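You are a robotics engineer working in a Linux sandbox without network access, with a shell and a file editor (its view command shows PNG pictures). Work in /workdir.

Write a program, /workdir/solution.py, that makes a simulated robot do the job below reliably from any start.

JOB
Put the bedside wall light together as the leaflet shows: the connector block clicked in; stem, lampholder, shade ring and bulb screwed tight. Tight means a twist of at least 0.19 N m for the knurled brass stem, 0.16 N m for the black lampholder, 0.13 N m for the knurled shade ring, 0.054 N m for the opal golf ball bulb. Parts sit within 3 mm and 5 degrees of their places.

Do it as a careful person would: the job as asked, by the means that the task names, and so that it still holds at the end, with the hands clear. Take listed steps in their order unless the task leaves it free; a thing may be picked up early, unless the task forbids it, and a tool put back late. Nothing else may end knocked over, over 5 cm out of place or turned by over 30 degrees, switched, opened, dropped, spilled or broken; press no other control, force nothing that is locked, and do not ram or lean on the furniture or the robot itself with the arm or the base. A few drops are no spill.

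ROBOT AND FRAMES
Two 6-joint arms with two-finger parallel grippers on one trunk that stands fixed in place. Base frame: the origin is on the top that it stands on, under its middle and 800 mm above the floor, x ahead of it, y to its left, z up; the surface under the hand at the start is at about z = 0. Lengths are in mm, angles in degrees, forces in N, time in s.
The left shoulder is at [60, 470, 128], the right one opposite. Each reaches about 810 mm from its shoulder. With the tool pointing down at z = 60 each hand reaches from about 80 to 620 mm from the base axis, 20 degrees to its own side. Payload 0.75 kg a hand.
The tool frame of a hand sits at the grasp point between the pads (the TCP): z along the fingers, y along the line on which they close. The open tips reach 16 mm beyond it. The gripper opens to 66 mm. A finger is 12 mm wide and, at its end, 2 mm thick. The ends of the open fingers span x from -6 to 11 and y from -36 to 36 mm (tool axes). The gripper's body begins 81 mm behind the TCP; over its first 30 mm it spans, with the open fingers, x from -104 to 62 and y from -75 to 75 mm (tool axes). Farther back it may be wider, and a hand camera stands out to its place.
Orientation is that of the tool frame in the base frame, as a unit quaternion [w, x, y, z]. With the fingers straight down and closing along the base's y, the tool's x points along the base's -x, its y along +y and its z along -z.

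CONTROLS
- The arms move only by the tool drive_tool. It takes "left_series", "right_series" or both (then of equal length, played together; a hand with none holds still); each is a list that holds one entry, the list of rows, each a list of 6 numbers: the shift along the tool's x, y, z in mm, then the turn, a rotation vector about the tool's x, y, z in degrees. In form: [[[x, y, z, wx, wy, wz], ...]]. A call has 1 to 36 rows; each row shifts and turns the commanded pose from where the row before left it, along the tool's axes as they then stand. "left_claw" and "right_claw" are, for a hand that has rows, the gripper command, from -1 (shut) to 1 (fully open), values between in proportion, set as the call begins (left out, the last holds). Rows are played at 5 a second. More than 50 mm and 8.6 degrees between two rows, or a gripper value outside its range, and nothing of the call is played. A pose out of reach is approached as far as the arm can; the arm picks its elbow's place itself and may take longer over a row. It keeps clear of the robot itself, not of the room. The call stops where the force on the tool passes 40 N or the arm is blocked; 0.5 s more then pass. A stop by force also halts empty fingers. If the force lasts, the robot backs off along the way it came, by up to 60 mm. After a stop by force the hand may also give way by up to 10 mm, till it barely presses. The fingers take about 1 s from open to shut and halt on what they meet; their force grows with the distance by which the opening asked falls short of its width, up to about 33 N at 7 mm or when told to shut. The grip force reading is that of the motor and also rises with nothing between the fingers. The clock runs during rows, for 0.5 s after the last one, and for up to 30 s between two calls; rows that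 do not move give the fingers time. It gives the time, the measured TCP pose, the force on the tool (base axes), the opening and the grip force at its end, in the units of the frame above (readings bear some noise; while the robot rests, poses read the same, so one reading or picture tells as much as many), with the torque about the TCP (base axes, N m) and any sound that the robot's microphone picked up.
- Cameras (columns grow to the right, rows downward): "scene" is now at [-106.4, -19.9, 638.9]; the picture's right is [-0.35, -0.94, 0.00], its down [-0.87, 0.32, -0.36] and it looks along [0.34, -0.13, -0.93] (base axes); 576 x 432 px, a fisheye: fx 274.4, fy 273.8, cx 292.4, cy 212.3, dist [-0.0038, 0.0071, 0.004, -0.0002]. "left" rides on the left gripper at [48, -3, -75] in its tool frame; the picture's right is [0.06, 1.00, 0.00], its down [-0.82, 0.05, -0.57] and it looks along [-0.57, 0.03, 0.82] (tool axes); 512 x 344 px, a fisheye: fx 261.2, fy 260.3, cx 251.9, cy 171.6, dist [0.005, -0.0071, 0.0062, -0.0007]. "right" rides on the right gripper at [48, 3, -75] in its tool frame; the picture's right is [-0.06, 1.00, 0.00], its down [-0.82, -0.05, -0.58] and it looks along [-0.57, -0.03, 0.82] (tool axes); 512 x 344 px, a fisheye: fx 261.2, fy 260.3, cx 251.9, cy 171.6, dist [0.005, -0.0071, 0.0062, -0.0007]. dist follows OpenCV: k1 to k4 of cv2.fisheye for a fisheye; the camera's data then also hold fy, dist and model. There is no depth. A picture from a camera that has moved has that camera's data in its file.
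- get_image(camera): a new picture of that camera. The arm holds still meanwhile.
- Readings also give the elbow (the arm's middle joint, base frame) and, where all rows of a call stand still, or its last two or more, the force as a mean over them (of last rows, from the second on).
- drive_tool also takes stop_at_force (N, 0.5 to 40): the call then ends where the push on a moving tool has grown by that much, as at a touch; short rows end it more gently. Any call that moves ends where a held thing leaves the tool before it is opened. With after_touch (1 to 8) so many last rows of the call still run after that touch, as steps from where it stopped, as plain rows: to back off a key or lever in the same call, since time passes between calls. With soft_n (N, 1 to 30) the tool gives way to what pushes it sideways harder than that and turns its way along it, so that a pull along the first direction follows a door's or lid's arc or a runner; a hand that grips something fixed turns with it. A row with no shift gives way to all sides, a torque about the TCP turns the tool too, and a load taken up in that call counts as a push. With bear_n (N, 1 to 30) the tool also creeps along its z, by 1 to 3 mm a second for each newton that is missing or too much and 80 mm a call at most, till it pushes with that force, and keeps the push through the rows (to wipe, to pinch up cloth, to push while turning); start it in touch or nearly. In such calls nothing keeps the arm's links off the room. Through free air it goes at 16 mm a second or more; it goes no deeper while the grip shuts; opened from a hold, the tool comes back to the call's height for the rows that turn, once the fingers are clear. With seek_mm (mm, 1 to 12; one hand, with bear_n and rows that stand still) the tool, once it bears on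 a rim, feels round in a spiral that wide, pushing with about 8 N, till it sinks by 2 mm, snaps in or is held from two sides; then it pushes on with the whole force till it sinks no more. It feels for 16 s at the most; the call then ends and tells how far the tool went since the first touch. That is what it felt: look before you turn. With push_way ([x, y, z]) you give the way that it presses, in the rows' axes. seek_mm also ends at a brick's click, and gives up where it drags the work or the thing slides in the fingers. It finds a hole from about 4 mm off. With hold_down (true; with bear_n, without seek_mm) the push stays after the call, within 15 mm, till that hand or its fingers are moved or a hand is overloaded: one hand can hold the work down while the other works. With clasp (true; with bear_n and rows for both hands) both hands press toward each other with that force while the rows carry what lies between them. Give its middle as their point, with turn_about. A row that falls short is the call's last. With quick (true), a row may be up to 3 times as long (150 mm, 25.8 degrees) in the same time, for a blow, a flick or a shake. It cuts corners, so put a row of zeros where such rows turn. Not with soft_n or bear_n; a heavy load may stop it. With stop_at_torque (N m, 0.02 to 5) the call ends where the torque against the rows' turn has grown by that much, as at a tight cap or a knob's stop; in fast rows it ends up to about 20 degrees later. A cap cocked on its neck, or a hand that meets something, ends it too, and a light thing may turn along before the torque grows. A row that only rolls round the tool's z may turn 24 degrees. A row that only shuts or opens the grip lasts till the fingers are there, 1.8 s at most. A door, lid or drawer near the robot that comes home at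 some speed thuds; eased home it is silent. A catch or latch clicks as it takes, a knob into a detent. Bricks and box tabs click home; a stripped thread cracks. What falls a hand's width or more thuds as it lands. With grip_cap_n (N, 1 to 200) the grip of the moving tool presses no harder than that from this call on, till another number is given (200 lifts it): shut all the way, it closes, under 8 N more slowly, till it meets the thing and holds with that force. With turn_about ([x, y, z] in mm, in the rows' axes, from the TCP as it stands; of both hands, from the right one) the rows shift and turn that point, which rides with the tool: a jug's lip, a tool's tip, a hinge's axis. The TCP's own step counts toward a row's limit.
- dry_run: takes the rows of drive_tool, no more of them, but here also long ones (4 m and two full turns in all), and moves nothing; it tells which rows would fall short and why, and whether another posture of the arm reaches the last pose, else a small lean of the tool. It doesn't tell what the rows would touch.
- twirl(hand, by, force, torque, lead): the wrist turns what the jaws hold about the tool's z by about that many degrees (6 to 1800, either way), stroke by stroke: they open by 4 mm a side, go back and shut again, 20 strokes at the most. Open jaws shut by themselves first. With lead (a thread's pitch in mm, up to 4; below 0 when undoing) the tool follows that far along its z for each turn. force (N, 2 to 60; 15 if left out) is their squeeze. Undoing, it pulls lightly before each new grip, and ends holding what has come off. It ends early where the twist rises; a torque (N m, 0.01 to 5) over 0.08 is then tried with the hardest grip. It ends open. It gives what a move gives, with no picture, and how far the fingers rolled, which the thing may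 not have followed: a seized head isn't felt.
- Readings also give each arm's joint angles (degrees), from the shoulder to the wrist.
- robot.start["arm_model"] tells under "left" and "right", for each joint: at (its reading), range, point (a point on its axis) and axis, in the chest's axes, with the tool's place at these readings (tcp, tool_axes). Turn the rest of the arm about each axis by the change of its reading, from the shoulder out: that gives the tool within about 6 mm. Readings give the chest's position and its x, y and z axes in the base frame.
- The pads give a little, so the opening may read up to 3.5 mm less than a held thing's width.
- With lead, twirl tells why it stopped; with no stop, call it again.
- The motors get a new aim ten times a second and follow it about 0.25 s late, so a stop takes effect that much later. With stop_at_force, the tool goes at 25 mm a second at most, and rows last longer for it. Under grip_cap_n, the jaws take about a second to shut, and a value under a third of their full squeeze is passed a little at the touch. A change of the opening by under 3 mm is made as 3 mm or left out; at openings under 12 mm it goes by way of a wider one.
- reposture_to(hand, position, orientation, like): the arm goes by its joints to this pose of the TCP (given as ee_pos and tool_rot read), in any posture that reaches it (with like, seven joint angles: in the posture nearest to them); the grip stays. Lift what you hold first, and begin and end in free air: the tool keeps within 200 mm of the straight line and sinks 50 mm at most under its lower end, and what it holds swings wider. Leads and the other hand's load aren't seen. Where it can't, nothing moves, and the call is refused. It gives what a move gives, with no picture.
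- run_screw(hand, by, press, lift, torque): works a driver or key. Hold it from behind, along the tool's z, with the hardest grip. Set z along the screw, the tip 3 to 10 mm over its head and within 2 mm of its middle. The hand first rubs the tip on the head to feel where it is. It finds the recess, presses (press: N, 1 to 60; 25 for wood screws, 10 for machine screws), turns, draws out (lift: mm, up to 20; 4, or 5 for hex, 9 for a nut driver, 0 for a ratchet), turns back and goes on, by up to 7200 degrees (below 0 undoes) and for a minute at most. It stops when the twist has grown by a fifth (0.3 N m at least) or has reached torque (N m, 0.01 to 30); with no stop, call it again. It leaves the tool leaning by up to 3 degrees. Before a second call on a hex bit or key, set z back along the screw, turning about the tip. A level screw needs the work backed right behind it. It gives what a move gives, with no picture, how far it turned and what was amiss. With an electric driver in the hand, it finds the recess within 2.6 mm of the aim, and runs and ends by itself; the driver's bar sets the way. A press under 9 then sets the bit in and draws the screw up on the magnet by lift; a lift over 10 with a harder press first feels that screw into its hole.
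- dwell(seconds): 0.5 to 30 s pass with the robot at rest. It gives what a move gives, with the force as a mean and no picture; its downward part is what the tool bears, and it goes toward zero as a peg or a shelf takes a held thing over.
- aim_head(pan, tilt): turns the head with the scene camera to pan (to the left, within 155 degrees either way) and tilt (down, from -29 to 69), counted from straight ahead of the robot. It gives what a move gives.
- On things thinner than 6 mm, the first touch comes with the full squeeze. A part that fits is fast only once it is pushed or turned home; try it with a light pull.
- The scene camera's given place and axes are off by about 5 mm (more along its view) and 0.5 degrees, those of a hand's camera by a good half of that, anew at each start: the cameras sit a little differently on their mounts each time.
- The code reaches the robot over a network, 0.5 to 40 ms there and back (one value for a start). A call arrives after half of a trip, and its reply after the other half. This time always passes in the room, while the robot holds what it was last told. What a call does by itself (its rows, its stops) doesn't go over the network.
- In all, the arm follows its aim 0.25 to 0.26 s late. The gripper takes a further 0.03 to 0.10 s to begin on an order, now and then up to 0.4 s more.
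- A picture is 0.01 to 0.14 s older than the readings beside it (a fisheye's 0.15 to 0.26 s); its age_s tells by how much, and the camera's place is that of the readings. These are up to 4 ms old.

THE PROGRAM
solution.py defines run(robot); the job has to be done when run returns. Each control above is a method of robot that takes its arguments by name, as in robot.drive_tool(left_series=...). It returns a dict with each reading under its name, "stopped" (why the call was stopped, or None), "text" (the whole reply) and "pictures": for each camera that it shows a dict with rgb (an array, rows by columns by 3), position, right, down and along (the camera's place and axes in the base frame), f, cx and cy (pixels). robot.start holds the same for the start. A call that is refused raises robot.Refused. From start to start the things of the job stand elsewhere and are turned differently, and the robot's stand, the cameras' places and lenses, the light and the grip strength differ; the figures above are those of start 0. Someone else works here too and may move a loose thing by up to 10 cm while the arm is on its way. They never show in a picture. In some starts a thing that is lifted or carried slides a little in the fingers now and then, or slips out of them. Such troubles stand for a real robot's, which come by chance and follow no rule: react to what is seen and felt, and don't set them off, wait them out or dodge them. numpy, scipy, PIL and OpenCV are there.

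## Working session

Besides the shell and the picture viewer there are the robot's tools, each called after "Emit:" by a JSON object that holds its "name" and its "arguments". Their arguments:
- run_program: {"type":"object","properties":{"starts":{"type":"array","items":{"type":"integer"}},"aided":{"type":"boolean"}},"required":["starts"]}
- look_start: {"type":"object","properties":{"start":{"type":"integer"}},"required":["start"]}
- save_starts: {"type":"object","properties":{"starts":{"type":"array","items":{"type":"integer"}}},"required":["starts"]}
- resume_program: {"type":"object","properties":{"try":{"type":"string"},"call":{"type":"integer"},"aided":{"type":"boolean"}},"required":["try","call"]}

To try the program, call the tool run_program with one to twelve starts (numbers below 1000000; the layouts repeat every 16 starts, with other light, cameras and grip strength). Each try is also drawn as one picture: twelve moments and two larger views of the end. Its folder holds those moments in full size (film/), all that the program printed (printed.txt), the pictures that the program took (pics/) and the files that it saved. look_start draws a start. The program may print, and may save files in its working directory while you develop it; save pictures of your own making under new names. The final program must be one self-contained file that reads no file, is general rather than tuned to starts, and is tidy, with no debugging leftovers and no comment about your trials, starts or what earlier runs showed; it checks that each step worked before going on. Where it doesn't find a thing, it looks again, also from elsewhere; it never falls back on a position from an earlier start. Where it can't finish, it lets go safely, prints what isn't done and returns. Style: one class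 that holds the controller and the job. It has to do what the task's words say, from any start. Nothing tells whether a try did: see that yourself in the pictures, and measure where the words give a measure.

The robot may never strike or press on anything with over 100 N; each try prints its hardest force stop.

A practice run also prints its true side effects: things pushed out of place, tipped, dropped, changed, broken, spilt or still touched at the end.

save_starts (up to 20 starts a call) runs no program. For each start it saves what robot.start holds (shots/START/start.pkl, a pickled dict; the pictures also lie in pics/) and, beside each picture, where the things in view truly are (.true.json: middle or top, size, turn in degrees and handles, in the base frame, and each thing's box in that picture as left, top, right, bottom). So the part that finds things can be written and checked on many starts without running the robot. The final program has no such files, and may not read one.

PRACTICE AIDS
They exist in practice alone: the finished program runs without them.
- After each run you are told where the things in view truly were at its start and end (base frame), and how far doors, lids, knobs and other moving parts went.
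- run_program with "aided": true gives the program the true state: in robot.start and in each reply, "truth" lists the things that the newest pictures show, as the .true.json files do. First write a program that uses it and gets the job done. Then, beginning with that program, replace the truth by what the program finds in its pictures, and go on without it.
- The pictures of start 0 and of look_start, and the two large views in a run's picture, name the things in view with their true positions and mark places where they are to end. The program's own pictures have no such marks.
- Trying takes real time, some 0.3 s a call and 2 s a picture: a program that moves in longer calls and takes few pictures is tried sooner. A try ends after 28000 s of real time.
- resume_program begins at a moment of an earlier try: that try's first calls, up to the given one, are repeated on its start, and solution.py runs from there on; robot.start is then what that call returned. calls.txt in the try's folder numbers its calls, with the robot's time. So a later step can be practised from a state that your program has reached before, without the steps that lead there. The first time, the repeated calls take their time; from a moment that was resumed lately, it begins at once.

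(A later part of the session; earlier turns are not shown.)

```bash
cd /workdir && cat src/c_arm.py src/d_shapes.py src/e_room.py
```

```text
# -------------------------------------------------------------------- arms

JOINTS = [0, 1, 3, 4, 5, 6]

# What the readings of an arm leave out: its joints' offsets, its camera's place on the
# hand, its base's place at the bench, and the flex of its shoulder and elbow.
FAULTS = np.array([.5, .5, .8, 2.5, 2.5, 4., 3., 3., 3., .3, .3, .3, 8., 8., 3., .4, .4, 1., .5, .7])

# The joints' stiffness in N m per degree.
STIFFNESS = np.array([.7, 3.6, 3.6, .18, .55, .2])


def read_pose(reading, hand):
    w, x, y, z = reading[hand + '_tool_rot']
    return pose(reading[hand + '_ee_pos'], Rotation.from_quat([x, y, z, w]).as_matrix())


def make_arm(start, hand):
    """The measures of an arm: a waist, a shoulder, an elbow and a wrist of three joints."""
    model = start['arm_model'][hand]
    at, points = np.array(model['at'])[JOINTS], np.array(model['point'])[JOINTS]
    upper = points[2] - points[1]
    sense = np.sign(model['axis'][0][2])
    outward = rot((0, 0, sense * at[0]))[:, 0]
    tool = read_pose(start, hand)
    arm = Record(hand=hand, side=np.sign(points[1, 1]), sense=sense, limits=np.array(model['range'])[JOINTS],
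                 shoulder=points[1] + start['chest position'], upper=np.linalg.norm(upper),
                 crank=np.degrees(np.arctan2(upper @ outward, upper[2])) - at[1],
                 fore=np.linalg.norm(points[4] - points[2]), length=np.linalg.norm(model['tcp'] - points[4]),
                 mount=inv(tool) @ develop(start['pictures'][hand]).given, base=np.eye(4),
                 faults=0 * FAULTS, doubt=np.diag(FAULTS ** 2), prior=(0 * FAULTS, np.diag(FAULTS ** -2)),
                 command=np.array(start[hand + '_joint angles'])[JOINTS], sightings=[], sighted=False,
                 parked=False, held=None, grip=None, width=0.)
    arm.home = backward(arm, pose((0, 280 * arm.side, 235), rot((0, 0, -107 * arm.side)) @ DOWN))
    return arm


def forward(arm, q):
    """The tool's pose at these joint angles, and the places of the elbow and the wrist."""
    waist = rot((0, 0, arm.sense * q[0]))
    elbow = arm.shoulder + arm.upper * waist @ rot((0, q[1] + arm.crank, 0))[:, 2]
    fore = waist @ rot((0, q[1] + q[2], 0))
    wrist = elbow + arm.fore * fore[:, 2]
    R = fore @ rot((0, 0, arm.sense * q[3])) @ rot((0, q[4], 0)) @ rot((0, 0, arm.sense * q[5]))
    return pose(wrist + arm.length * R[:, 2], R), elbow, wrist


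def backward(arm, T):
    """The joint angles for a pose of the tool, elbow up; the arm stretches toward what it can't reach."""
    wrist = T[:3, 3] - arm.length * T[:3, 2] - arm.shoulder
    span = np.linalg.norm(wrist)
    bend = np.arccos(np.clip((span ** 2 - arm.upper ** 2 - arm.fore ** 2) / (2 * arm.upper * arm.fore), -1, 1))
    lean = np.arctan2(np.hypot(wrist[0], wrist[1]), wrist[2])
    lean -= np.arctan2(arm.fore * np.sin(bend), arm.upper + arm.fore * np.cos(bend))
    R = (rot((0, 0, heading(wrist))) @ rot((0, np.degrees(lean + bend), 0))).T @ T[:3, :3]
    return np.array([arm.sense * heading(wrist), np.degrees(lean) - arm.crank, np.degrees(bend) + arm.crank,
                     arm.sense * heading(R[:, 2]), np.degrees(np.arccos(np.clip(R[2, 2], -1, 1))),
                     arm.sense * heading((-R[2, 0], R[2, 1]))])


def slack(arm, q):
    """By how many degrees a posture keeps off the joints' limits and the arm's singular postures."""
    return min(np.min(q - arm.limits[:, 0]), np.min(arm.limits[:, 1] - q), q[2] - 24, q[4] - 14, 150 - q[2])


def joint_slopes(arm, q):
    T = inv(forward(arm, q)[0])
    return np.array([untwist(T @ forward(arm, q + d)[0]) for d in .01 * np.eye(6)]).T * 100


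def read_joints(arm, reading):
    """The joint angles, from both of the rounded readings that tell them."""
    q = np.array(reading[arm.hand + '_joint angles'])[JOINTS]
    weights = np.array([8, 8, 8, 15, 15, 15])
    A = np.vstack([joint_slopes(arm, q) * weights[:, None], 20 * np.eye(6)])
    miss = untwist(inv(forward(arm, q)[0]) @ read_pose(reading, arm.hand))
    return q + np.linalg.lstsq(A, np.r_[miss * weights, np.zeros(6)], rcond=None)[0]


def burden(arm, q):
    """The weight's torque on the shoulder and on the elbow, each about 1 with the arm well out."""
    upper, fore = np.sin(np.radians([q[1] + arm.crank, q[1] + q[2]]))
    return .75 * upper + .48 * fore, fore


def joint_faults(arm, q, faults):
    return faults[:6] + np.r_[0, faults[18:] * (np.array(burden(arm, q)) - .9), 0, 0, 0]


def true_base(arm, faults):
    return twist(faults[12:18]) @ arm.base


def true_tool(arm, q, faults=None):
    """Where the tool truly is, in the bench's frame, when the motors read q."""
    faults = arm.faults if faults is None else faults
    return true_base(arm, faults) @ forward(arm, q + joint_faults(arm, q, faults))[0]


def true_mount(arm, faults=None):
    return arm.mount @ twist((arm.faults if faults is None else faults)[6:12])


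def motor_angles(arm, T):
    """What the motors read when the tool truly is at T in the bench's frame."""
    q = backward(arm, inv(true_base(arm, arm.faults)) @ T)
    return q - joint_faults(arm, q, arm.faults)


def camera_slopes(arm, q):
    """The hand camera's pose, and how it changes with each of the arm's faults."""
    poses = [true_tool(arm, q, f) @ true_mount(arm, f)
             for f in arm.faults + np.vstack([0 * FAULTS, .01 * np.eye(len(FAULTS))])]
    change = inv(poses[0]) @ np.array(poses[1:])
    return poses[0], 100 * np.vstack([change[:, :3, 3].T, np.degrees(change[:, [2, 0, 1], [1, 2, 0]]).T])


def calibrate(arm):
    """Fits the arm's faults to what its pictures have shown of the lamp."""
    for _ in range(2):
        normal, pull = arm.prior[1], arm.prior[1] @ arm.prior[0]
        for sighting in arm.sightings:
            camera, slopes = camera_slopes(arm, sighting.q)
            normal = normal + slopes.T @ sighting.weight @ slopes
            pull = pull + slopes.T @ sighting.weight @ (untwist(inv(camera) @ sighting.camera) + slopes @ arm.faults)
        arm.doubt = np.linalg.inv(normal)
        arm.faults = arm.doubt @ pull


def loosen(arm, by):
    """Allows for the lamp having been pushed by some millimetres since the arm last saw it."""
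    play = np.zeros(len(FAULTS))
    play[[12, 13, 17]] = by, by, .4 * by
    arm.doubt = arm.doubt + np.diag(play ** 2)
    arm.prior, arm.sightings, arm.sighted = (arm.faults, np.linalg.inv(arm.doubt)), [], False


def blurred(weight, scatter):
    """The weight of a measurement that has this scatter besides."""
    return np.linalg.solve(np.eye(6) + weight * np.square(scatter), weight)


def lag(arm, q, ways):
    """By how much each joint trails its command when it has last turned these ways."""
    shoulder, elbow = burden(arm, q)
    sag = np.array([0, 1.2 * shoulder, .25 * elbow, 0, 0, 0])
    friction = np.array([.18, .45 + .6 * abs(shoulder), .35, .15, .15, .2])
    return sag - friction * ways


def play_of(arm, q, command):
    """How hard each joint is pulled against its friction, from -1 to 1."""
    rest = lag(arm, q, 0)
    return np.clip((q - command - rest) / (lag(arm, q, 1) - rest), -1, 1)


def paced(arm, path, speed, ease=True):
    """Joint angles for each row along a path; at speed 1 a row is 30 mm or 5.4 degrees long."""
    fine = [path[0]]
    for a, b in zip(path, path[1:]):
        fine += list(np.linspace(a, b, int(np.abs(b - a).max() / 2) + 2)[1:])
    tools = [forward(arm, q)[0] for q in fine]
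    steps = np.array([untwist(inv(a) @ b) for a, b in zip(tools, tools[1:])])
    lengths = np.max([np.linalg.norm(steps[:, :3], axis=1) / 30, np.linalg.norm(steps[:, 3:], axis=1) / 5.4,
                      np.abs(np.diff(fine, axis=0)).max(1) / 7], axis=0)
    run = np.r_[0, np.cumsum(lengths / speed + 1e-9)]
    rows = np.ones(int(run[-1]) + 1)
    if ease and run[-1] > .3:
        rows = np.r_[.4, np.ones(int(run[-1])), .5, .2]
    at = np.cumsum(rows) / rows.sum() * run[-1]
    return list(np.array([np.interp(at, run, column) for column in np.transpose(fine)]).T)


def line(arm, a, b):
    """Joint angles along the straight way between two true poses of the tool."""
    change = untwist(inv(a) @ b)
    count = int(max(np.linalg.norm(change[:3]) / 12, np.linalg.norm(change[3:]) / 5)) + 1
    return [motor_angles(arm, a @ twist(change * (i + 1) / count)) for i in range(count)]


# ------------------------------------------------------------------- bench

# The bench's frame has its origin on the table under the middle of the pattress.
MAT_TOP, PLATE_TOP, NIPPLE_TOP, COVER_TOP = 12., 32.1, 67.5, 56.
BOARD = box((-140, -360, 0), (140, 360, MAT_TOP), MAT, step=10)
PATTRESS = box((-45.5, -80.5, MAT_TOP), (45.5, 80.5, 32), OAK, fillet=6.5)
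PLATE = box((-23.5, -54.9, 31.5), (23.5, 54.9, PLATE_TOP), STEEL, step=3)
NIPPLE = lathed([(0, 32), (4.3, 32), (4.3, 51), (4.75, 51.5), (4.75, NIPPLE_TOP), (0, NIPPLE_TOP)], BRASS, step=2)
BENCH = [BOARD, PATTRESS, PLATE, NIPPLE]
CLIPS = (20.5, 47.9)
DOWN = np.diag([-1., 1., -1.])

# The corner blocks round the pattress, and the wooden stand for the bulb.
FIXTURES = [box((x, y, MAT_TOP), (x + 37, y + 37, 23)) for x in (-56, 19) for y in (-91, 54)]
FIXTURES.append(box((37, -343, MAT_TOP), (63, -317, 28), fillet=5))


# ------------------------------------------------------------------- parts

# A colour has the look of its outline, and limits: sums that it keeps positive, with weights
# for the brightness, the redness and the yellowness beyond the mat's, and a constant.
BRASSY = Record(look=BRASS, limits=[(0, -9, 10, -1.2), (0, 15, 0, -.6)])
INKY = Record(look=BLACK, limits=[(-5, 0, 0, -2), (0, 0, -10, 2), (0, 16, 0, .8)])
MILKY = Record(look=WHITE, limits=[(8, -22, 0, -.7), (6, 0, 0, -.6), (0, 40, 0, -1)])
RUDDY = Record(look=ORANGE, limits=[(4, 16, -4.8, -4.1)])


def pinches(width, heights, tilts, spin=0., point=(2, 0, 10), cost=0.):
    """Holds across a part's middle: from above at tilt 0, else tilted about the line of the jaws.

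    The point of the tool's frame comes to lie on the part's axis at each of the heights.
    """
    return [Record(tool=shift(z=height) @ turn(z=spin) @ turn(y=tilt) @ pose(R=DOWN) @ inv(pose(point)),
                   width=width, tilt=abs(tilt), slant=0, cost=cost + abs(tilt) / 15 + rank + (tilt < 0))
            for rank, height in enumerate(heights) for tilt in sorted({t * way for t in tilts for way in (-1, 1)})]


def endwise(length):
    """Holds on the two ends of a round part."""
    return [Record(tool=shift(z=length / 2) @ turn(x=side) @ shift(-2, 0, -10), width=length, tilt=90, slant=0, cost=10)
            for side in (-90, 90)]


def make_part(name, colour, solids, seat, entry, holds, rests, odd=(), thread=None, spare=(), spins=24, squeeze=200):
    """A part's own frame has its origin in the middle of its foot, and z upward when it is fitted.

    entry is how far above its seat it first meets the lamp. Its holds serve to fit it, and
    the spare ones only to move it about. It mostly lies in its rests, seldom in the odd ones.
    """
    skin = np.vstack([solid.skin(max(1.1, solids[0].radius / 32)) for solid in solids])
    coarse = np.vstack([solid.skin(11) for solid in solids])
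    middle = UP * skin[:, 2].max() / 2
    return Record(name=name, colour=colour, solids=solids, seat=seat, entry=entry, holds=holds, rests=rests,
                  odd=list(odd), thread=thread, spare=list(spare), squeeze=squeeze, round=spins > 2,
                  spins=[turn(z=360 * i / spins) for i in range(spins)], skin=skin, middle=middle,
                  radius=np.linalg.norm(skin - middle, axis=1).max(), balls=np.c_[coarse, np.zeros(len(coarse))],
                  pose=None, leads=[], secured=False, fitted=False)


def make_thread(pitch, tight, width, height, squeeze, depth=10):
    """A thread, the twists at which it is snug and tight, and the light hold along its axis that turns it."""
    return Record(pitch=pitch, snug=min(.05, .55 * tight), tight=tight, squeeze=squeeze,
                  hold=pinches(width, [height], [0], point=(0, 0, depth))[0])


def make_parts():
    """The parts in the leaflet's order."""
    level, steep, over = (0, 15, 30, 45, 60), (15, 30, 40, 50, 60, 70), (90, 105, 120, 135, 150)
    arc = np.radians(np.arange(-15, 90, 15))
    globe = [(0, 19), (7.2, 19), (11, 24), (13.6, 30), (15.9, 36), (19.2, 42),
             *zip(22.6 * np.cos(arc), 54 + 22.6 * np.sin(arc)), (0, 76.6)]
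    rim = [Record(tool=shift(61, 0, 20.5) @ turn(y=tilt) @ turn(z=side) @ pose(R=DOWN) @ shift(-3, 0, -14),
                  width=3, tilt=tilt, slant=.83, cost=(60 - tilt) / 2) for tilt in (58, 55, 52) for side in (-90, 90)]
    stem, holder = make_thread(1.5, .19, 24.5, 24, 14), make_thread(1.5, .16, 27, 36, 10)
    ring, bulb = make_thread(3, .13, 43, 14, 7), make_thread(2.8, .054, 45, 54, 5, depth=4)
    levers = [box((x - 2.2, -7.1, 13.4), (x + 2.2, 7.1, 14.1), LEVER, step=2.5) for x in (-7, 0, 7)]
    return [
        make_part('connector block', RUDDY, [box((-12, -9, 0), (12, 9, 13.7), ORANGE, step=2)] + levers,
                  shift(0, np.mean(CLIPS), PLATE_TOP) @ turn(z=90), 4, pinches(18, (10.5, 12), level[:3]),
                  [(0, 0)], [(90, 0), (0, 90), (180, 0)], spins=2,
                  spare=pinches(18, (10,), (45, 60)) + pinches(24, (11,), level, 90)
                  + pinches(18, (7,), (60,) + over, point=(2, 0, 13), cost=2)
                  + pinches(24, (7,), (60,) + over, 90, point=(2, 0, 13), cost=2)),
        make_part('brass cover', BRASSY,
                  [box((-59.8, -28, 0), (59.8, 28, 26), BRASS),
                   lathed([(0, 25), (5.2, 25), (5.2, 26), (0, 26)], step=2, rims={2: (HOLE, HOLE)})],
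                  shift(z=COVER_TOP - 26) @ turn(z=90), 12.5, pinches(56, (16,), level), [(0, 0)], spins=2),
        make_part('stem', BRASSY,
                  [lathed([(0, 0), (12.1, 0), (12.1, 39.5), (4.15, 39.5), (4.15, 55), (0, 55)], BRASS, step=2,
                          rims={2: (BRASS, CREASE), 4: (BRASS, CREASE)})],
                  shift(z=COVER_TOP), 11.5, [stem.hold], [(0, 0), (0, 90)], [], stem,
                  pinches(24.5, (24,), steep) + pinches(24.5, (20, 30, 10), over[:2], cost=2) + endwise(55)),
        make_part('cup', BRASSY,
                  [lathed([(5.8, .5), (21.7, .5), (21.7, 16), (18.9, 16), (18.9, 3), (5.8, 3)], BRASS, step=2,
                          rims={3: (CREASE, CREASE)})],
                  shift(z=96), 15, pinches(44, (10.5, 12.5), level), [(0, 0)], [(0, 180), (0, 90)],
                  spare=pinches(44, (6,), over) + endwise(16)),
        make_part('lampholder', INKY,
                  [lathed([(0, 0), (14.5, 0), (14.5, 17.8), (19.5, 17.8), (19.5, 21.1), (13.3, 21.1), (13.3, 50),
                           (0, 50)], BLACK, step=2)],
                  shift(z=99), 12, [holder.hold], [(0, 0), (0, 102)], [(0, 75), (0, 180)], holder,
                  pinches(27, (34, 38), steep) + pinches(39, (19.5,), (50, 60, 70) + over, cost=4) + endwise(50)),
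        make_part('shade', MILKY,
                  [lathed([(15.4, 0), (24, 0), (70, 21.8), (68.2, 22.1), (68.2, 24.2), (24, 1.7), (15.4, 1.7)],
                          rims={3: (NONE, WHITE), 4: (WHITE, NONE), 6: (WHITE, DARK)})],
                  shift(z=120), 29, rim, [(0, 0)]),
        make_part('shade ring', INKY,
                  [lathed([(14.4, 1), (21.6, 1), (21.6, 12.9), (14.4, 12.9)], BLACK, step=2, rims={3: (BLACK, CREASE)})],
                  shift(z=122), 27, [ring.hold], [(0, 0), (0, 30)], [(0, 90)], ring,
                  pinches(43, (10, 12), level) + endwise(13)),
        make_part('bulb', MILKY,
                  [lathed(globe, WHITE, step=2), lathed([(0, 0), (3.3, 0), (6.3, 3), (6.3, 19), (0, 19)], METAL, step=2)],
                  shift(z=131), 18, [bulb.hold] + pinches(45, (54,), (15, 30, 45, 55, 65, 75, 85), point=(2, 0, 5)),
                  [(0, 73), (0, 60), (0, 92)], [], bulb, pinches(45, (54,), over[:2], point=(2, 0, 5)), squeeze=15)]


def resting(part, rest, yaw, x, y, ground):
    """The part's pose when it lies in one of its rests with its middle over x, y."""
    T = shift(x, y) @ turn(z=yaw) @ turn(*rest) @ shift(*-part.middle)
    return shift(z=ground - np.min(part.skin @ T[2, :3]) - T[2, 3]) @ T


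def nudged(T, pivot, x):
    """The pose T, shifted and turned about a pivot along the outer frame's axes."""
    return pose(pivot + x[:3], rot(x[3:6])) @ shift(*-pivot) @ T


def squared(part, T):
    """The same pose of a round part, spun so that its y lies level."""
    return T @ turn(z=heading(-T[2, :2])) if part.round and abs(T[2, 2]) < .995 else T


def tilt_of(T):
    return angle_between(T[:3, 2], UP)


# -------------------------------------------------------------------- room

# Sections of a finger: z, its span in x, and its span in y beyond half the opening.
FINGER = np.array([[17, -1.5, 9, 0, 2], [-20, -16, 17, 3, 16], [-50, -27, 27, 5, 26], [-62, -29, 29, 6, 26],
                   [-72, -25, 25, 6, 26], [-80, -17, 17, 6, 26], [-95, -17, 17, 6, 26]])


def finger_points(opening, levels, across=3, through=2):
    """Points of both fingers in the tool's frame, by side and level."""
    sections = np.array([np.interp(-np.array(levels), -FINGER[:, 0], column) for column in FINGER.T]).T
    return np.array([[[(x, side * (opening / 2 + y), z) for x in np.linspace(x0, x1, across)
                       for y in np.linspace(y0, y1, through)] for z, x0, x1, y0, y1 in sections] for side in (-1, 1)])


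# Balls (x, y, z, radius) round the gripper's rail, its cameras and the wrist.
HAND = np.array([(x, y, z, 5) for x in (-24, 0, 24) for y in np.linspace(-70, 70, 9) for z in (-86, -106)]
                + [(48, 0, -84, 14), (-50, 0, -132, 15), (-92, 0, -120, 26), (-82, 0, -138, 26),
                   (0, 0, -125, 32), (0, 0, -165, 34), (0, 0, -200, 38)])


def hand_balls(opening):
    fingers = finger_points(opening, (16.5, 10, 3, -5, -14, -24, -36, -50, -62, -74)).reshape(-1, 3)
    return np.vstack([np.c_[fingers, np.zeros(len(fingers))], HAND])


def move_balls(T, balls):
    return np.c_[apply(T, balls[:, :3]), balls[:, 3]]


def arm_balls(arm, q, hand):
    """Balls round the whole arm, in the bench's frame; hand holds those that ride with the tool."""
    tool, elbow, wrist = forward(arm, q + joint_faults(arm, q, arm.faults))
    links = np.vstack([np.linspace(wrist, elbow, 7)[1:], np.linspace(elbow, arm.shoulder, 5)[1:]])
    return move_balls(true_base(arm, arm.faults), np.vstack([move_balls(tool, hand), np.c_[links, [38] * 10]]))


def gap(balls, bodies, enough=40.):
    """The least distance between balls and bodies, or enough where it is more."""
    for solids, T in bodies:
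        local = apply(inv(T), balls[:, :3])
        for solid in solids:
            near = np.linalg.norm(local - solid.middle, axis=1) - balls[:, 3] < solid.radius + enough
            if near.any():
                enough = min(enough, np.min(solid.distance(local[near]) - balls[near, 3]))
    return enough


def cluster(balls):
    """A solid that is made of balls."""
    middle = balls[:, :3].mean(0)
    return Record(middle=middle, radius=np.max(np.linalg.norm(balls[:, :3] - middle, axis=1) + balls[:, 3]),
                  distance=lambda p: np.min(cdist(p, balls[:, :3]) - balls[:, 3], 1))


# The space round the kit's board that the arms keep out of: the table, the tools beyond
# the board's far side and ends, and the leaflet that leans there.
KEEP_OUT = [([box((-900, -900, -60), (900, 900, 0)),
              box((148, -385, 0), (400, -255, 32)), box((180, -365, 0), (400, -275, 420)),
              box((150, 240, 0), (400, 700, 260)), box((20, 385, 170), (160, 455, 245)),
              box((-20, 480, 0), (160, 700, 110)), box((-120, -760, 0), (400, -570, 190))], np.eye(4)),
            ([box((0, -250, 0), (200, 250, 340))], shift(140) @ turn(y=36))]
MAST = [lathed([(0, 0), (50, 0), (50, 58), (42, 62), (42, 700), (0, 700)])]

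# How far a hand stays back before a grasp, how much wider than a part it opens, how high it
# lifts a part, and how far over the lamp it brings one.
BACK, GAPE, LIFT, HOVER = 45., 16., 30., 14.

# The offsets at which a part is tried in turn till it goes in.
PECKS = [(0, 0), (0, 0)] + [(r * np.cos(a), r * np.sin(a)) for r, count in ((1.2, 5), (2.4, 7))
                            for a in np.arange(count) * 4 * np.pi / count]

# A stroke of the wrist, in degrees.
STROKE = 330.

# How far a loose part may be from a first guess of its pose, in mm and degrees.
LOOSELY = (5, 5, 5, 7, 7, 10)
```

```bash
cd /workdir && cat src/f_sight.py src/g_search.py src/m_motion.py
```

```text
# ------------------------------------------------------------ hand cameras

SCATTER = np.array([.25, .25, .25, .07, .07, .07])


def hide_fingers(picture, mount, opening, border=7):
    points = finger_points(opening, np.arange(16, -90, -6.), 2, 4)
    picture.hidden[:] = 0
    for finger in np.rint(project(picture, apply(inv(mount), points))).astype(np.int32):
        for a, b in zip(finger, finger[1:]):
            cv2.fillConvexPoly(picture.hidden, cv2.convexHull(np.vstack([a, b])), 1)
    picture.hidden = cv2.dilate(picture.hidden, cv2.getStructuringElement(cv2.MORPH_ELLIPSE, (2 * border + 1,) * 2))


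def hide_balls(picture, balls):
    centres = apply(inv(picture.pose), balls[:, :3])
    radii = picture.focal[0] * (1.3 * balls[:, 3] + 12) / np.linalg.norm(centres, axis=1)
    for (u, v), radius in zip(project(picture, centres), radii):
        cv2.circle(picture.hidden, (int(u), int(v)), int(radius), 1, -1)


def sight_lamp(arm, picture, solids, others):
    """Tells where a hand's picture was taken from, and learns the arm's faults from it."""
    camera, slopes = camera_slopes(arm, picture.q)
    middle = apply(inv(camera), (0, 0, PLATE_TOP))
    lever = np.hstack([np.eye(3), np.radians(np.cross(np.eye(3), middle)).T]) @ slopes
    root = np.linalg.cholesky(4 * slopes @ arm.doubt @ slopes.T + np.diag(5.4 * SCATTER) ** 2)

    def unsure():
        return np.sqrt(np.linalg.eigvalsh(lever @ arm.doubt @ lever.T)[-1])

    def sight(x):
        view = inv(camera @ twist(root @ x))
        return picture, solids, lambda x: inv(camera @ twist(root @ x)), [(body, view @ T) for body, T in others]

    picture.pose, starts, reaches = camera, [np.zeros(6)], (3, 2, 2)
    edges = visible_edges(picture, solids, inv(camera), sight(starts[0])[3])
    if len(edges) < 35 or np.linalg.norm(middle) > 330:
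        return
    if unsure() * picture.focal[0] / np.linalg.norm(middle) > 1.8:
        trials, reaches = np.random.default_rng(0).normal(size=(2500, 6)) * .6, (6, 4, 3, 2, 2)
        trials[len(trials) // 2] = 0
        scores = edge_scores(picture, edges, np.array([inv(camera @ twist(root @ x)) for x in trials]), 2.5)
        starts = trials[np.argsort(-scores)[:3]]
    fit = max((fit_edges([sight(x)], np.ones(6), reaches, x) for x in starts), key=lambda f: f.support)
    if fit.share > .5 and fit.support > 25 and fit.x @ fit.x < 9:
        weight = np.linalg.inv(root).T @ fit.evidence @ np.linalg.inv(root)
        seen = camera @ twist(root @ fit.x)
        arm.sightings.append(Record(q=picture.q, camera=seen, weight=blurred(weight, SCATTER)))
        calibrate(arm)
        arm.sighted = arm.sighted or unsure() < .55
        camera = true_tool(arm, picture.q) @ true_mount(arm)
        miss = np.linalg.solve(np.diag(SCATTER ** -2) + weight, weight @ untwist(inv(camera) @ seen))
        picture.pose = camera @ twist(miss)


# --------------------------------------------------------------- searching

TABLE_TONES = np.array([.42, .15, .12])


def on_board(x, y, margin=0.):
    return (np.abs(x) < 140 - margin) & (np.abs(y) < 360 - margin)


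def floor_pixels(picture, centre, half, spacing, height):
    """The pixels of a grid on a level plane; half counts its steps to each side of the centre."""
    x, y = np.mgrid[-half[0]:half[0] + 1, -half[1]:half[1] + 1] * spacing
    return project(picture, apply(inv(picture.pose), np.dstack([x + centre[0], y + centre[1], 0 * x + height])))


def cast(points, eye, centre, half, spacing, height):
    """The shape that a body covers on that grid, as seen from the eye."""
    points, half = points[points[:, 2] < eye[2] - 20], np.array(half)
    at = eye[:2] + (points[:, :2] - eye[:2]) * (eye[2] - height) / (eye[2] - points[:, 2:])
    at = np.rint((at - centre) / spacing).astype(int) + half
    shape = np.zeros(2 * half + 1, np.uint8)
    shape[tuple(at[np.all((at >= 0) & (at <= 2 * half), 1)].T)] = 1
    return cv2.morphologyEx(shape, cv2.MORPH_CLOSE, np.ones((3, 3), np.uint8))


def mat_tones(picture):
    """The tones of the mat, the least red thing on the board; where it is out of sight, the table tells them."""
    x, y = np.mgrid[-200:141:8, -560:381:8].reshape(2, -1)
    mat, table = on_board(x, y, 8) & ((np.abs(x) > 60) | (np.abs(y) > 95)), ~on_board(x, y, -20)
    pixels = project(picture, apply(inv(picture.pose), np.c_[x, y, MAT_TOP * mat]))
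    tones, seen = sample(picture.tones, pixels), shown(picture, pixels)
    if np.sum(mat & seen) < 150 and np.any(table & seen):
        return np.median(tones[table & seen], 0) - TABLE_TONES
    tones = tones[mat & seen if np.any(mat & seen) else mat]
    return np.median(tones[np.abs(tones[:, 1] - np.sort(tones[:, 1])[len(tones) // 4]) < .03], 0)


def tint_of(picture, colour):
    """How much each pixel looks like the colour, from -1 to 1; zero where the robot hides it."""
    limits = np.array(colour.limits, np.float32)
    sums = (picture.tones - np.float32(mat_tones(picture))) @ limits[:, :3].T + limits[:, 3]
    return np.clip(sums.min(-1), -1, 1) * (picture.hidden == 0)


def tint_view(picture, part, tint, known, *grid):
    """The tint on a level grid, but for what the known points cover."""
    pixels = floor_pixels(picture, *grid)
    view = sample(tint, pixels) * shown(picture, pixels)
    if part.colour is RUDDY:
        view = cv2.morphologyEx(view, cv2.MORPH_CLOSE, np.ones((int(8 / grid[2]) | 1,) * 2, np.uint8))
    covered = cv2.dilate(cast(known, picture.pose[:3, 3], *grid), None, iterations=round(2.5 / grid[2]))
    return np.where(covered > 0, np.minimum(view, 0), view)


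def patches(picture, part, tint, known, centre, half):
    """The middles and half widths of the patches of the part's colour that are about large enough."""
    spacing, height = 2.5, 24
    half = (np.array(half) / spacing).astype(int)
    view = np.uint8(tint_view(picture, part, tint, known, centre, half, spacing, height) > 0)
    stats = cv2.connectedComponentsWithStats(cv2.morphologyEx(view, cv2.MORPH_OPEN, np.ones((3, 3), np.uint8)))[2][1:]
    return [(np.r_[centre + spacing * (box[1::-1] + box[3:1:-1] / 2 - half), height], spacing * box[2:4].max() / 2)
            for box in stats if .2 < box[4] * (spacing / part.radius) ** 2 < 20 and box[2:4].max() * spacing < 260]


def slopes_of(image):
    return np.dstack(np.gradient(cv2.GaussianBlur(image, (0, 0), 1.2)))


def poses_on(picture, part, tint, known, centre, ground, reach):
    """The poses near the centre, best first, in which the part fills a patch of its colour to its outline."""
    spacing, height, eye = np.clip(part.radius / 20, 1.2, 3), ground + 12, picture.pose[:3, 3]
    half, steps = int((1.6 * part.radius + 6) / spacing), int(reach / spacing)
    grid = centre, [half + steps] * 2, spacing, height
    view, pixels = np.maximum(tint_view(picture, part, tint, known, *grid), -.4), floor_pixels(picture, *grid)
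    slopes = slopes_of(sample(picture.tones, pixels) @ np.float32(part.colour.look[:3]))
    slopes *= (shown(picture, pixels) / (np.linalg.norm(slopes, axis=-1) + .015))[..., None]
    found = []
    for rest in part.rests + part.odd:
        yaws = range(0, 360, 15) if any(rest) else range(0, 180, 6)
        for yaw in [0] if part.round and rest[1] % 180 == 0 else yaws:
            T = resting(part, rest, yaw, *centre, ground)
            body = np.float32(cast(apply(T, part.skin), eye, centre, [half] * 2, spacing, height))
            rim, outline = cv2.dilate(body, None, iterations=int(5 / spacing) + 1) - body, slopes_of(body)
            fills = (cv2.matchTemplate(view, body / (body.sum() + 1), cv2.TM_CCORR)
                     - cv2.matchTemplate(np.maximum(view, 0), rim / (rim.sum() + 1), cv2.TM_CCORR))
            outline /= np.linalg.norm(outline, axis=-1).sum() + 1
            scores = .35 * fills + .65 * cv2.matchTemplate(slopes, outline, cv2.TM_CCORR)
            at = np.array(np.unravel_index(np.argmax(scores), scores.shape))
            found.append(Record(score=scores.max(), rest=rest, yaw=yaw, pose=shift(*(at - steps) * spacing) @ T))
    return sorted(found, key=lambda f: -f.score)


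def fit_part(part, pictures, T, spread, others, reaches=(5, 3, 2, 2), pivot=None):
    """Fits a part's pose, which is near T, to pictures; others are the bodies that may hide it."""
    pivot = apply(T, part.middle) if pivot is None else pivot

    def sight(i, picture):
        view, slip = inv(picture.pose), slice(6 + 3 * i, 9 + 3 * i)
        return (picture, part.solids, lambda x: view @ shift(*x[slip]) @ nudged(T, pivot, x),
                [(solids, view @ place) for solids, place in others])

    slips = [.4] * 3 * len(pictures) if len(pictures) > 1 else []
    fit = fit_edges([sight(*numbered) for numbered in enumerate(pictures)], np.r_[spread, slips], reaches)
    fit.pose = nudged(T, pivot, fit.x)
    return fit


def search(picture, part, known, others, grounds, near=None):
    """The places where the picture seems to show the part, best first: anywhere, or near a point.

    known holds points of other things of its colour, others are the bodies that may hide
    it, and grounds(x, y) is the height of what it would lie on.
    """
    tint, eye, found = tint_of(picture, part.colour), picture.pose[:3, 3], []
    if near is None:
        places = patches(picture, part, tint, known, (-10, -90), (185, 470))
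    else:
        places = patches(picture, part, tint, known, near[:2], [part.radius + 110] * 2)
        places = [(near, part.radius)] + [place for place in places if np.linalg.norm(place[0] - near) > 25]
    for point, extent in places:
        for ground in (COVER_TOP, PLATE_TOP, MAT_TOP, 0):
            middle = (eye + (point - eye) * (eye[2] - ground - 12) / (eye[2] - point[2]))[:2]
            if grounds(*middle) >= ground:
                break
        close = np.linalg.norm(eye - point) < 400
        guesses, fits = poses_on(picture, part, tint, known, middle, ground, 14 + max(0, extent - part.radius / 2)), []
        for guess in guesses:
            taken = [f.guess for f in fits if f.guess.rest == guess.rest]
            if guess.score > max(.2, guesses[0].score - .2) and len(taken) < 3 \
                    and all(abs(wrap(guess.yaw - other.yaw, 360 if part.round else 180)) > 40 for other in taken):
                spread = LOOSELY if close else (4, 4, 1, 2, 2, 10)
                fit = fit_part(part, [picture], guess.pose, spread, others, (6, 4, 3, 2) if close else (2, 1.5))
                fit.guess, fit.score = guess, (fit.share + guess.score) / 2
                fit.score -= (guess.rest in part.odd) * (.04 if close else .25)
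                fits.append(fit)
        found += sorted(fits, key=lambda f: -f.score)[:1]
    return sorted(found, key=lambda f: -f.score)


def find_pattress(picture):
    """The likeliest pose of the bench in the base's frame, by the redness of oak, mat and table."""
    picture.pose, centre, spacing = picture.given, (330, 0), 4
    view = sample(picture.tones[..., 1], floor_pixels(picture, centre, (85, 130), spacing, 28))
    view = np.clip(view - np.median(view), -.3, .3)
    x, y = np.mgrid[-30:31, -42:43] * spacing
    found = []
    for yaw in range(-45, 46, 3):
        u, v, _ = np.abs(np.dstack([x, y, 0 * x]) @ rot((0, 0, yaw))).transpose(2, 0, 1)
        shape = .37 * ((u < 45) & (v < 80)) - .22 * ((u < 23) & (v < 55))
        scores = cv2.matchTemplate(view, np.float32(shape), cv2.TM_CCOEFF_NORMED)
        at = np.array(np.unravel_index(np.argmax(scores), scores.shape))
        found.append((scores.max(), yaw, *(centre + spacing * (at - (55, 88)))))
    _, yaw, x, y = max(found)
    T = shift(x, y) @ turn(z=yaw)
    fit = fit_edges([(picture, BENCH[:3], lambda x: inv(picture.pose) @ T @ twist(x), ())],
                    (8, 8, .5, .1, .1, 3), (6, 4, 3, 2, 2))
    return T @ shift(*fit.x[:2]) @ turn(z=fit.x[5]) if fit.share > .5 else None


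def clip_contrast(picture, side):
    """How clearly two clips show on one half of the plate, as a list that is empty where they are hidden."""
    total = 0.
    for y in CLIPS:
        pixels = floor_pixels(picture, (0, side * y), (10, 8), .5, PLATE_TOP + 1)
        if not shown(picture, pixels).all():
            return []
        across = sample(picture.tones[..., 0], pixels).mean(0)
        total += np.ptp(across - np.linspace(across[0], across[-1], len(across)))
    return [total]


def demand(condition, trouble):
    """Breaks off the present step unless the condition holds."""
    if not condition:
        raise RuntimeError(trouble)


class Fitter:
    """Puts the wall light together."""

    def __init__(self, robot):
        self.robot = robot
        self.arms = [make_arm(robot.start, hand) for hand in ('left', 'right')]
        self.parts = make_parts()
        self.block, self.cover = self.parts[:2]
        self.scenery, self.landmarks, self.sounds = [], BENCH, []
        self.note(robot.start)

    # -------------------------------------------------------------- motion

    def note(self, reply):
        self.reply = reply
        self.sounds.append(str(reply.get('heard', '')))
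        for arm in self.arms:
            arm.q = read_joints(arm, reply)
            arm.opening, arm.force = reply[arm.hand + '_opening'], np.array(reply[arm.hand + '_wrist_force'])
            arm.twist = -np.dot(reply[arm.hand + '_moment'], read_pose(reply, arm.hand)[:3, 2])

    def send(self, arm, commands, opening=None, **options):
        """Plays commands for the joints as rows for the tool; tells whether all were played."""
        arm.parked = False
        for first in range(0, len(commands), 36):
            aims = [forward(arm, q)[0] for q in [arm.command] + commands[first:first + 36]]
            call = {arm.hand + '_series': [[untwist(inv(a) @ b).round(5).tolist() for a, b in zip(aims, aims[1:])]]}
            if opening is not None:
                call[arm.hand + '_claw'] = float(np.clip(opening / 33 - 1, -1, 1))
            self.note(self.robot.drive_tool(**call, **options))
            if self.reply['stopped']:
                arm.command = arm.q.copy()
                return False
            arm.command = commands[first:first + 36][-1]
        return True

    def follow(self, arm, path, speed=1., still=1, free=True, **options):
        """Leads the joints along a path of angles, commanding each ahead by its lag."""
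        ways, here, commands = play_of(arm, arm.q, arm.command), arm.q, []
        for q in paced(arm, [arm.q] + list(path), speed):
            ways = np.clip(ways + (q - here) / .04, -1, 1)
            last, ahead, here = (commands or [arm.command])[-1], q - lag(arm, q, ways), q
            commands += paced(arm, [last, ahead], 1.55, ease=False)
        done = self.send(arm, commands + commands[-1:] * still, **options)
        if done and free:
            ways = np.where(np.abs(ways) == 1, ways, play_of(arm, arm.q, arm.command))
            arm.command = arm.command + .7 * (arm.q - lag(arm, arm.q, ways) - arm.command)
        return done

    def tool(self, arm):
        return true_tool(arm, arm.q)

    def other(self, arm):
        return self.arms[arm is self.arms[0]]

    def bodies(self, but=None):
        return [(part.solids, part.pose) for part in self.parts if part.pose is not None and part is not but]

    def obstacles(self, arm, but=None):
        return self.scenery + self.bodies(but) + [(MAST, true_base(arm, arm.faults))]

    def clearance(self, arm, path, bodies, hand):
        return gap(np.vstack([arm_balls(arm, q, hand) for q in path]), bodies)

    def route(self, arm, goal):
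        """A free path to the goal: the straight one, or else a higher one, or one with the arm drawn in."""
        hand, other = hand_balls(arm.opening), self.other(arm)
        bodies = self.obstacles(arm, arm.held) + [([cluster(arm_balls(other, other.q, hand_balls(66)[::3]))], np.eye(4))]
        if arm.held:
            hand = np.vstack([hand, move_balls(arm.grip, arm.held.balls)])
        ends = [arm.q, goal]
        wanted = min(12, self.clearance(arm, ends, bodies, hand) - 1.5)

        def raised(q, height):
            lifted = motor_angles(arm, shift(z=height) @ true_tool(arm, q)) if height else q
            return lifted if slack(arm, lifted) > -5 and abs(lifted - q).max() < 90 else q - (0, height / 8, 0, 0, 0, 0)

        def level(height):
            return [raised(q, max(0, height - true_tool(arm, q)[2, 3])) for q in ends]

        def folded(q, share):
            return q + share * (arm.home - q) * (0, 1, 1, 1, 1, 0)

        vias = [level(height) for height in (0, 90, 120, 160, 200, 250, 290)]
        vias += [[a, folded(a, share), folded(b, share), b] for share in (.3, .6, 1) for a, b in vias[::2]]
        found = []
        for via in vias:
            found.append((self.clearance(arm, paced(arm, [arm.q] + via + [goal], .6, ease=False), bodies, hand), via))
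            if found[-1][0] > wanted:
                break
        room, via = max(found, key=lambda f: f[0])
        demand(room > min(wanted, 4) - 2, 'the arm has no free way')
        return via + [goal]

    def travel(self, arm, goal):
        self.park(self.other(arm))
        demand(self.follow(arm, self.route(arm, goal), .8 if arm.held else 1.3), 'the arm was stopped on its way')

    def park(self, arm):
        if not arm.parked:
            demand(self.follow(arm, self.route(arm, arm.home), 1.4), 'the arm was stopped on its way back')
            arm.parked = True

    def slide(self, arm, goal, speed=.3, **options):
        """Moves the tool straight to a pose."""
        path = line(arm, self.tool(arm), goal)
        demand(slack(arm, path[-1]) > -4 and np.abs(np.diff([arm.q] + path, axis=0)).max() < 30, 'out of reach')
        return self.follow(arm, path, speed, **options)

    def settle(self, arm, goal, within=.7, tries=6, point=(0, 0, 0)):
        """Corrects the tool's pose till a point that rides with it is where the goal has it."""
        for _ in range(tries):
            miss = apply(self.tool(arm), point) - apply(goal, point)
            if np.linalg.norm(miss * (1, 1, .5)) < within and angle_between(self.tool(arm)[:3, 0], goal[:3, 0]) < 1.5:
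                break
            demand(self.slide(arm, goal, .4), 'the hand met something')

    def roll(self, arm, angle, pace, **options):
        """Rolls the hand clockwise, or back, to an angle of the wrist, by so many degrees a row."""
        goal = np.r_[arm.command[:5], arm.sense * angle]
        rows = int(abs(goal[5] - arm.command[5]) / pace) + 1
        return self.send(arm, list(np.linspace(arm.command, goal, rows + 1)[1:]), **options)

    def spread(self, arm, opening):
        self.send(arm, [arm.command] * 4, opening, grip_cap_n=200)

    def shut(self, arm, squeeze):
        self.send(arm, [arm.command] * (8 if squeeze >= 8 else 14), 0, grip_cap_n=squeeze)
```

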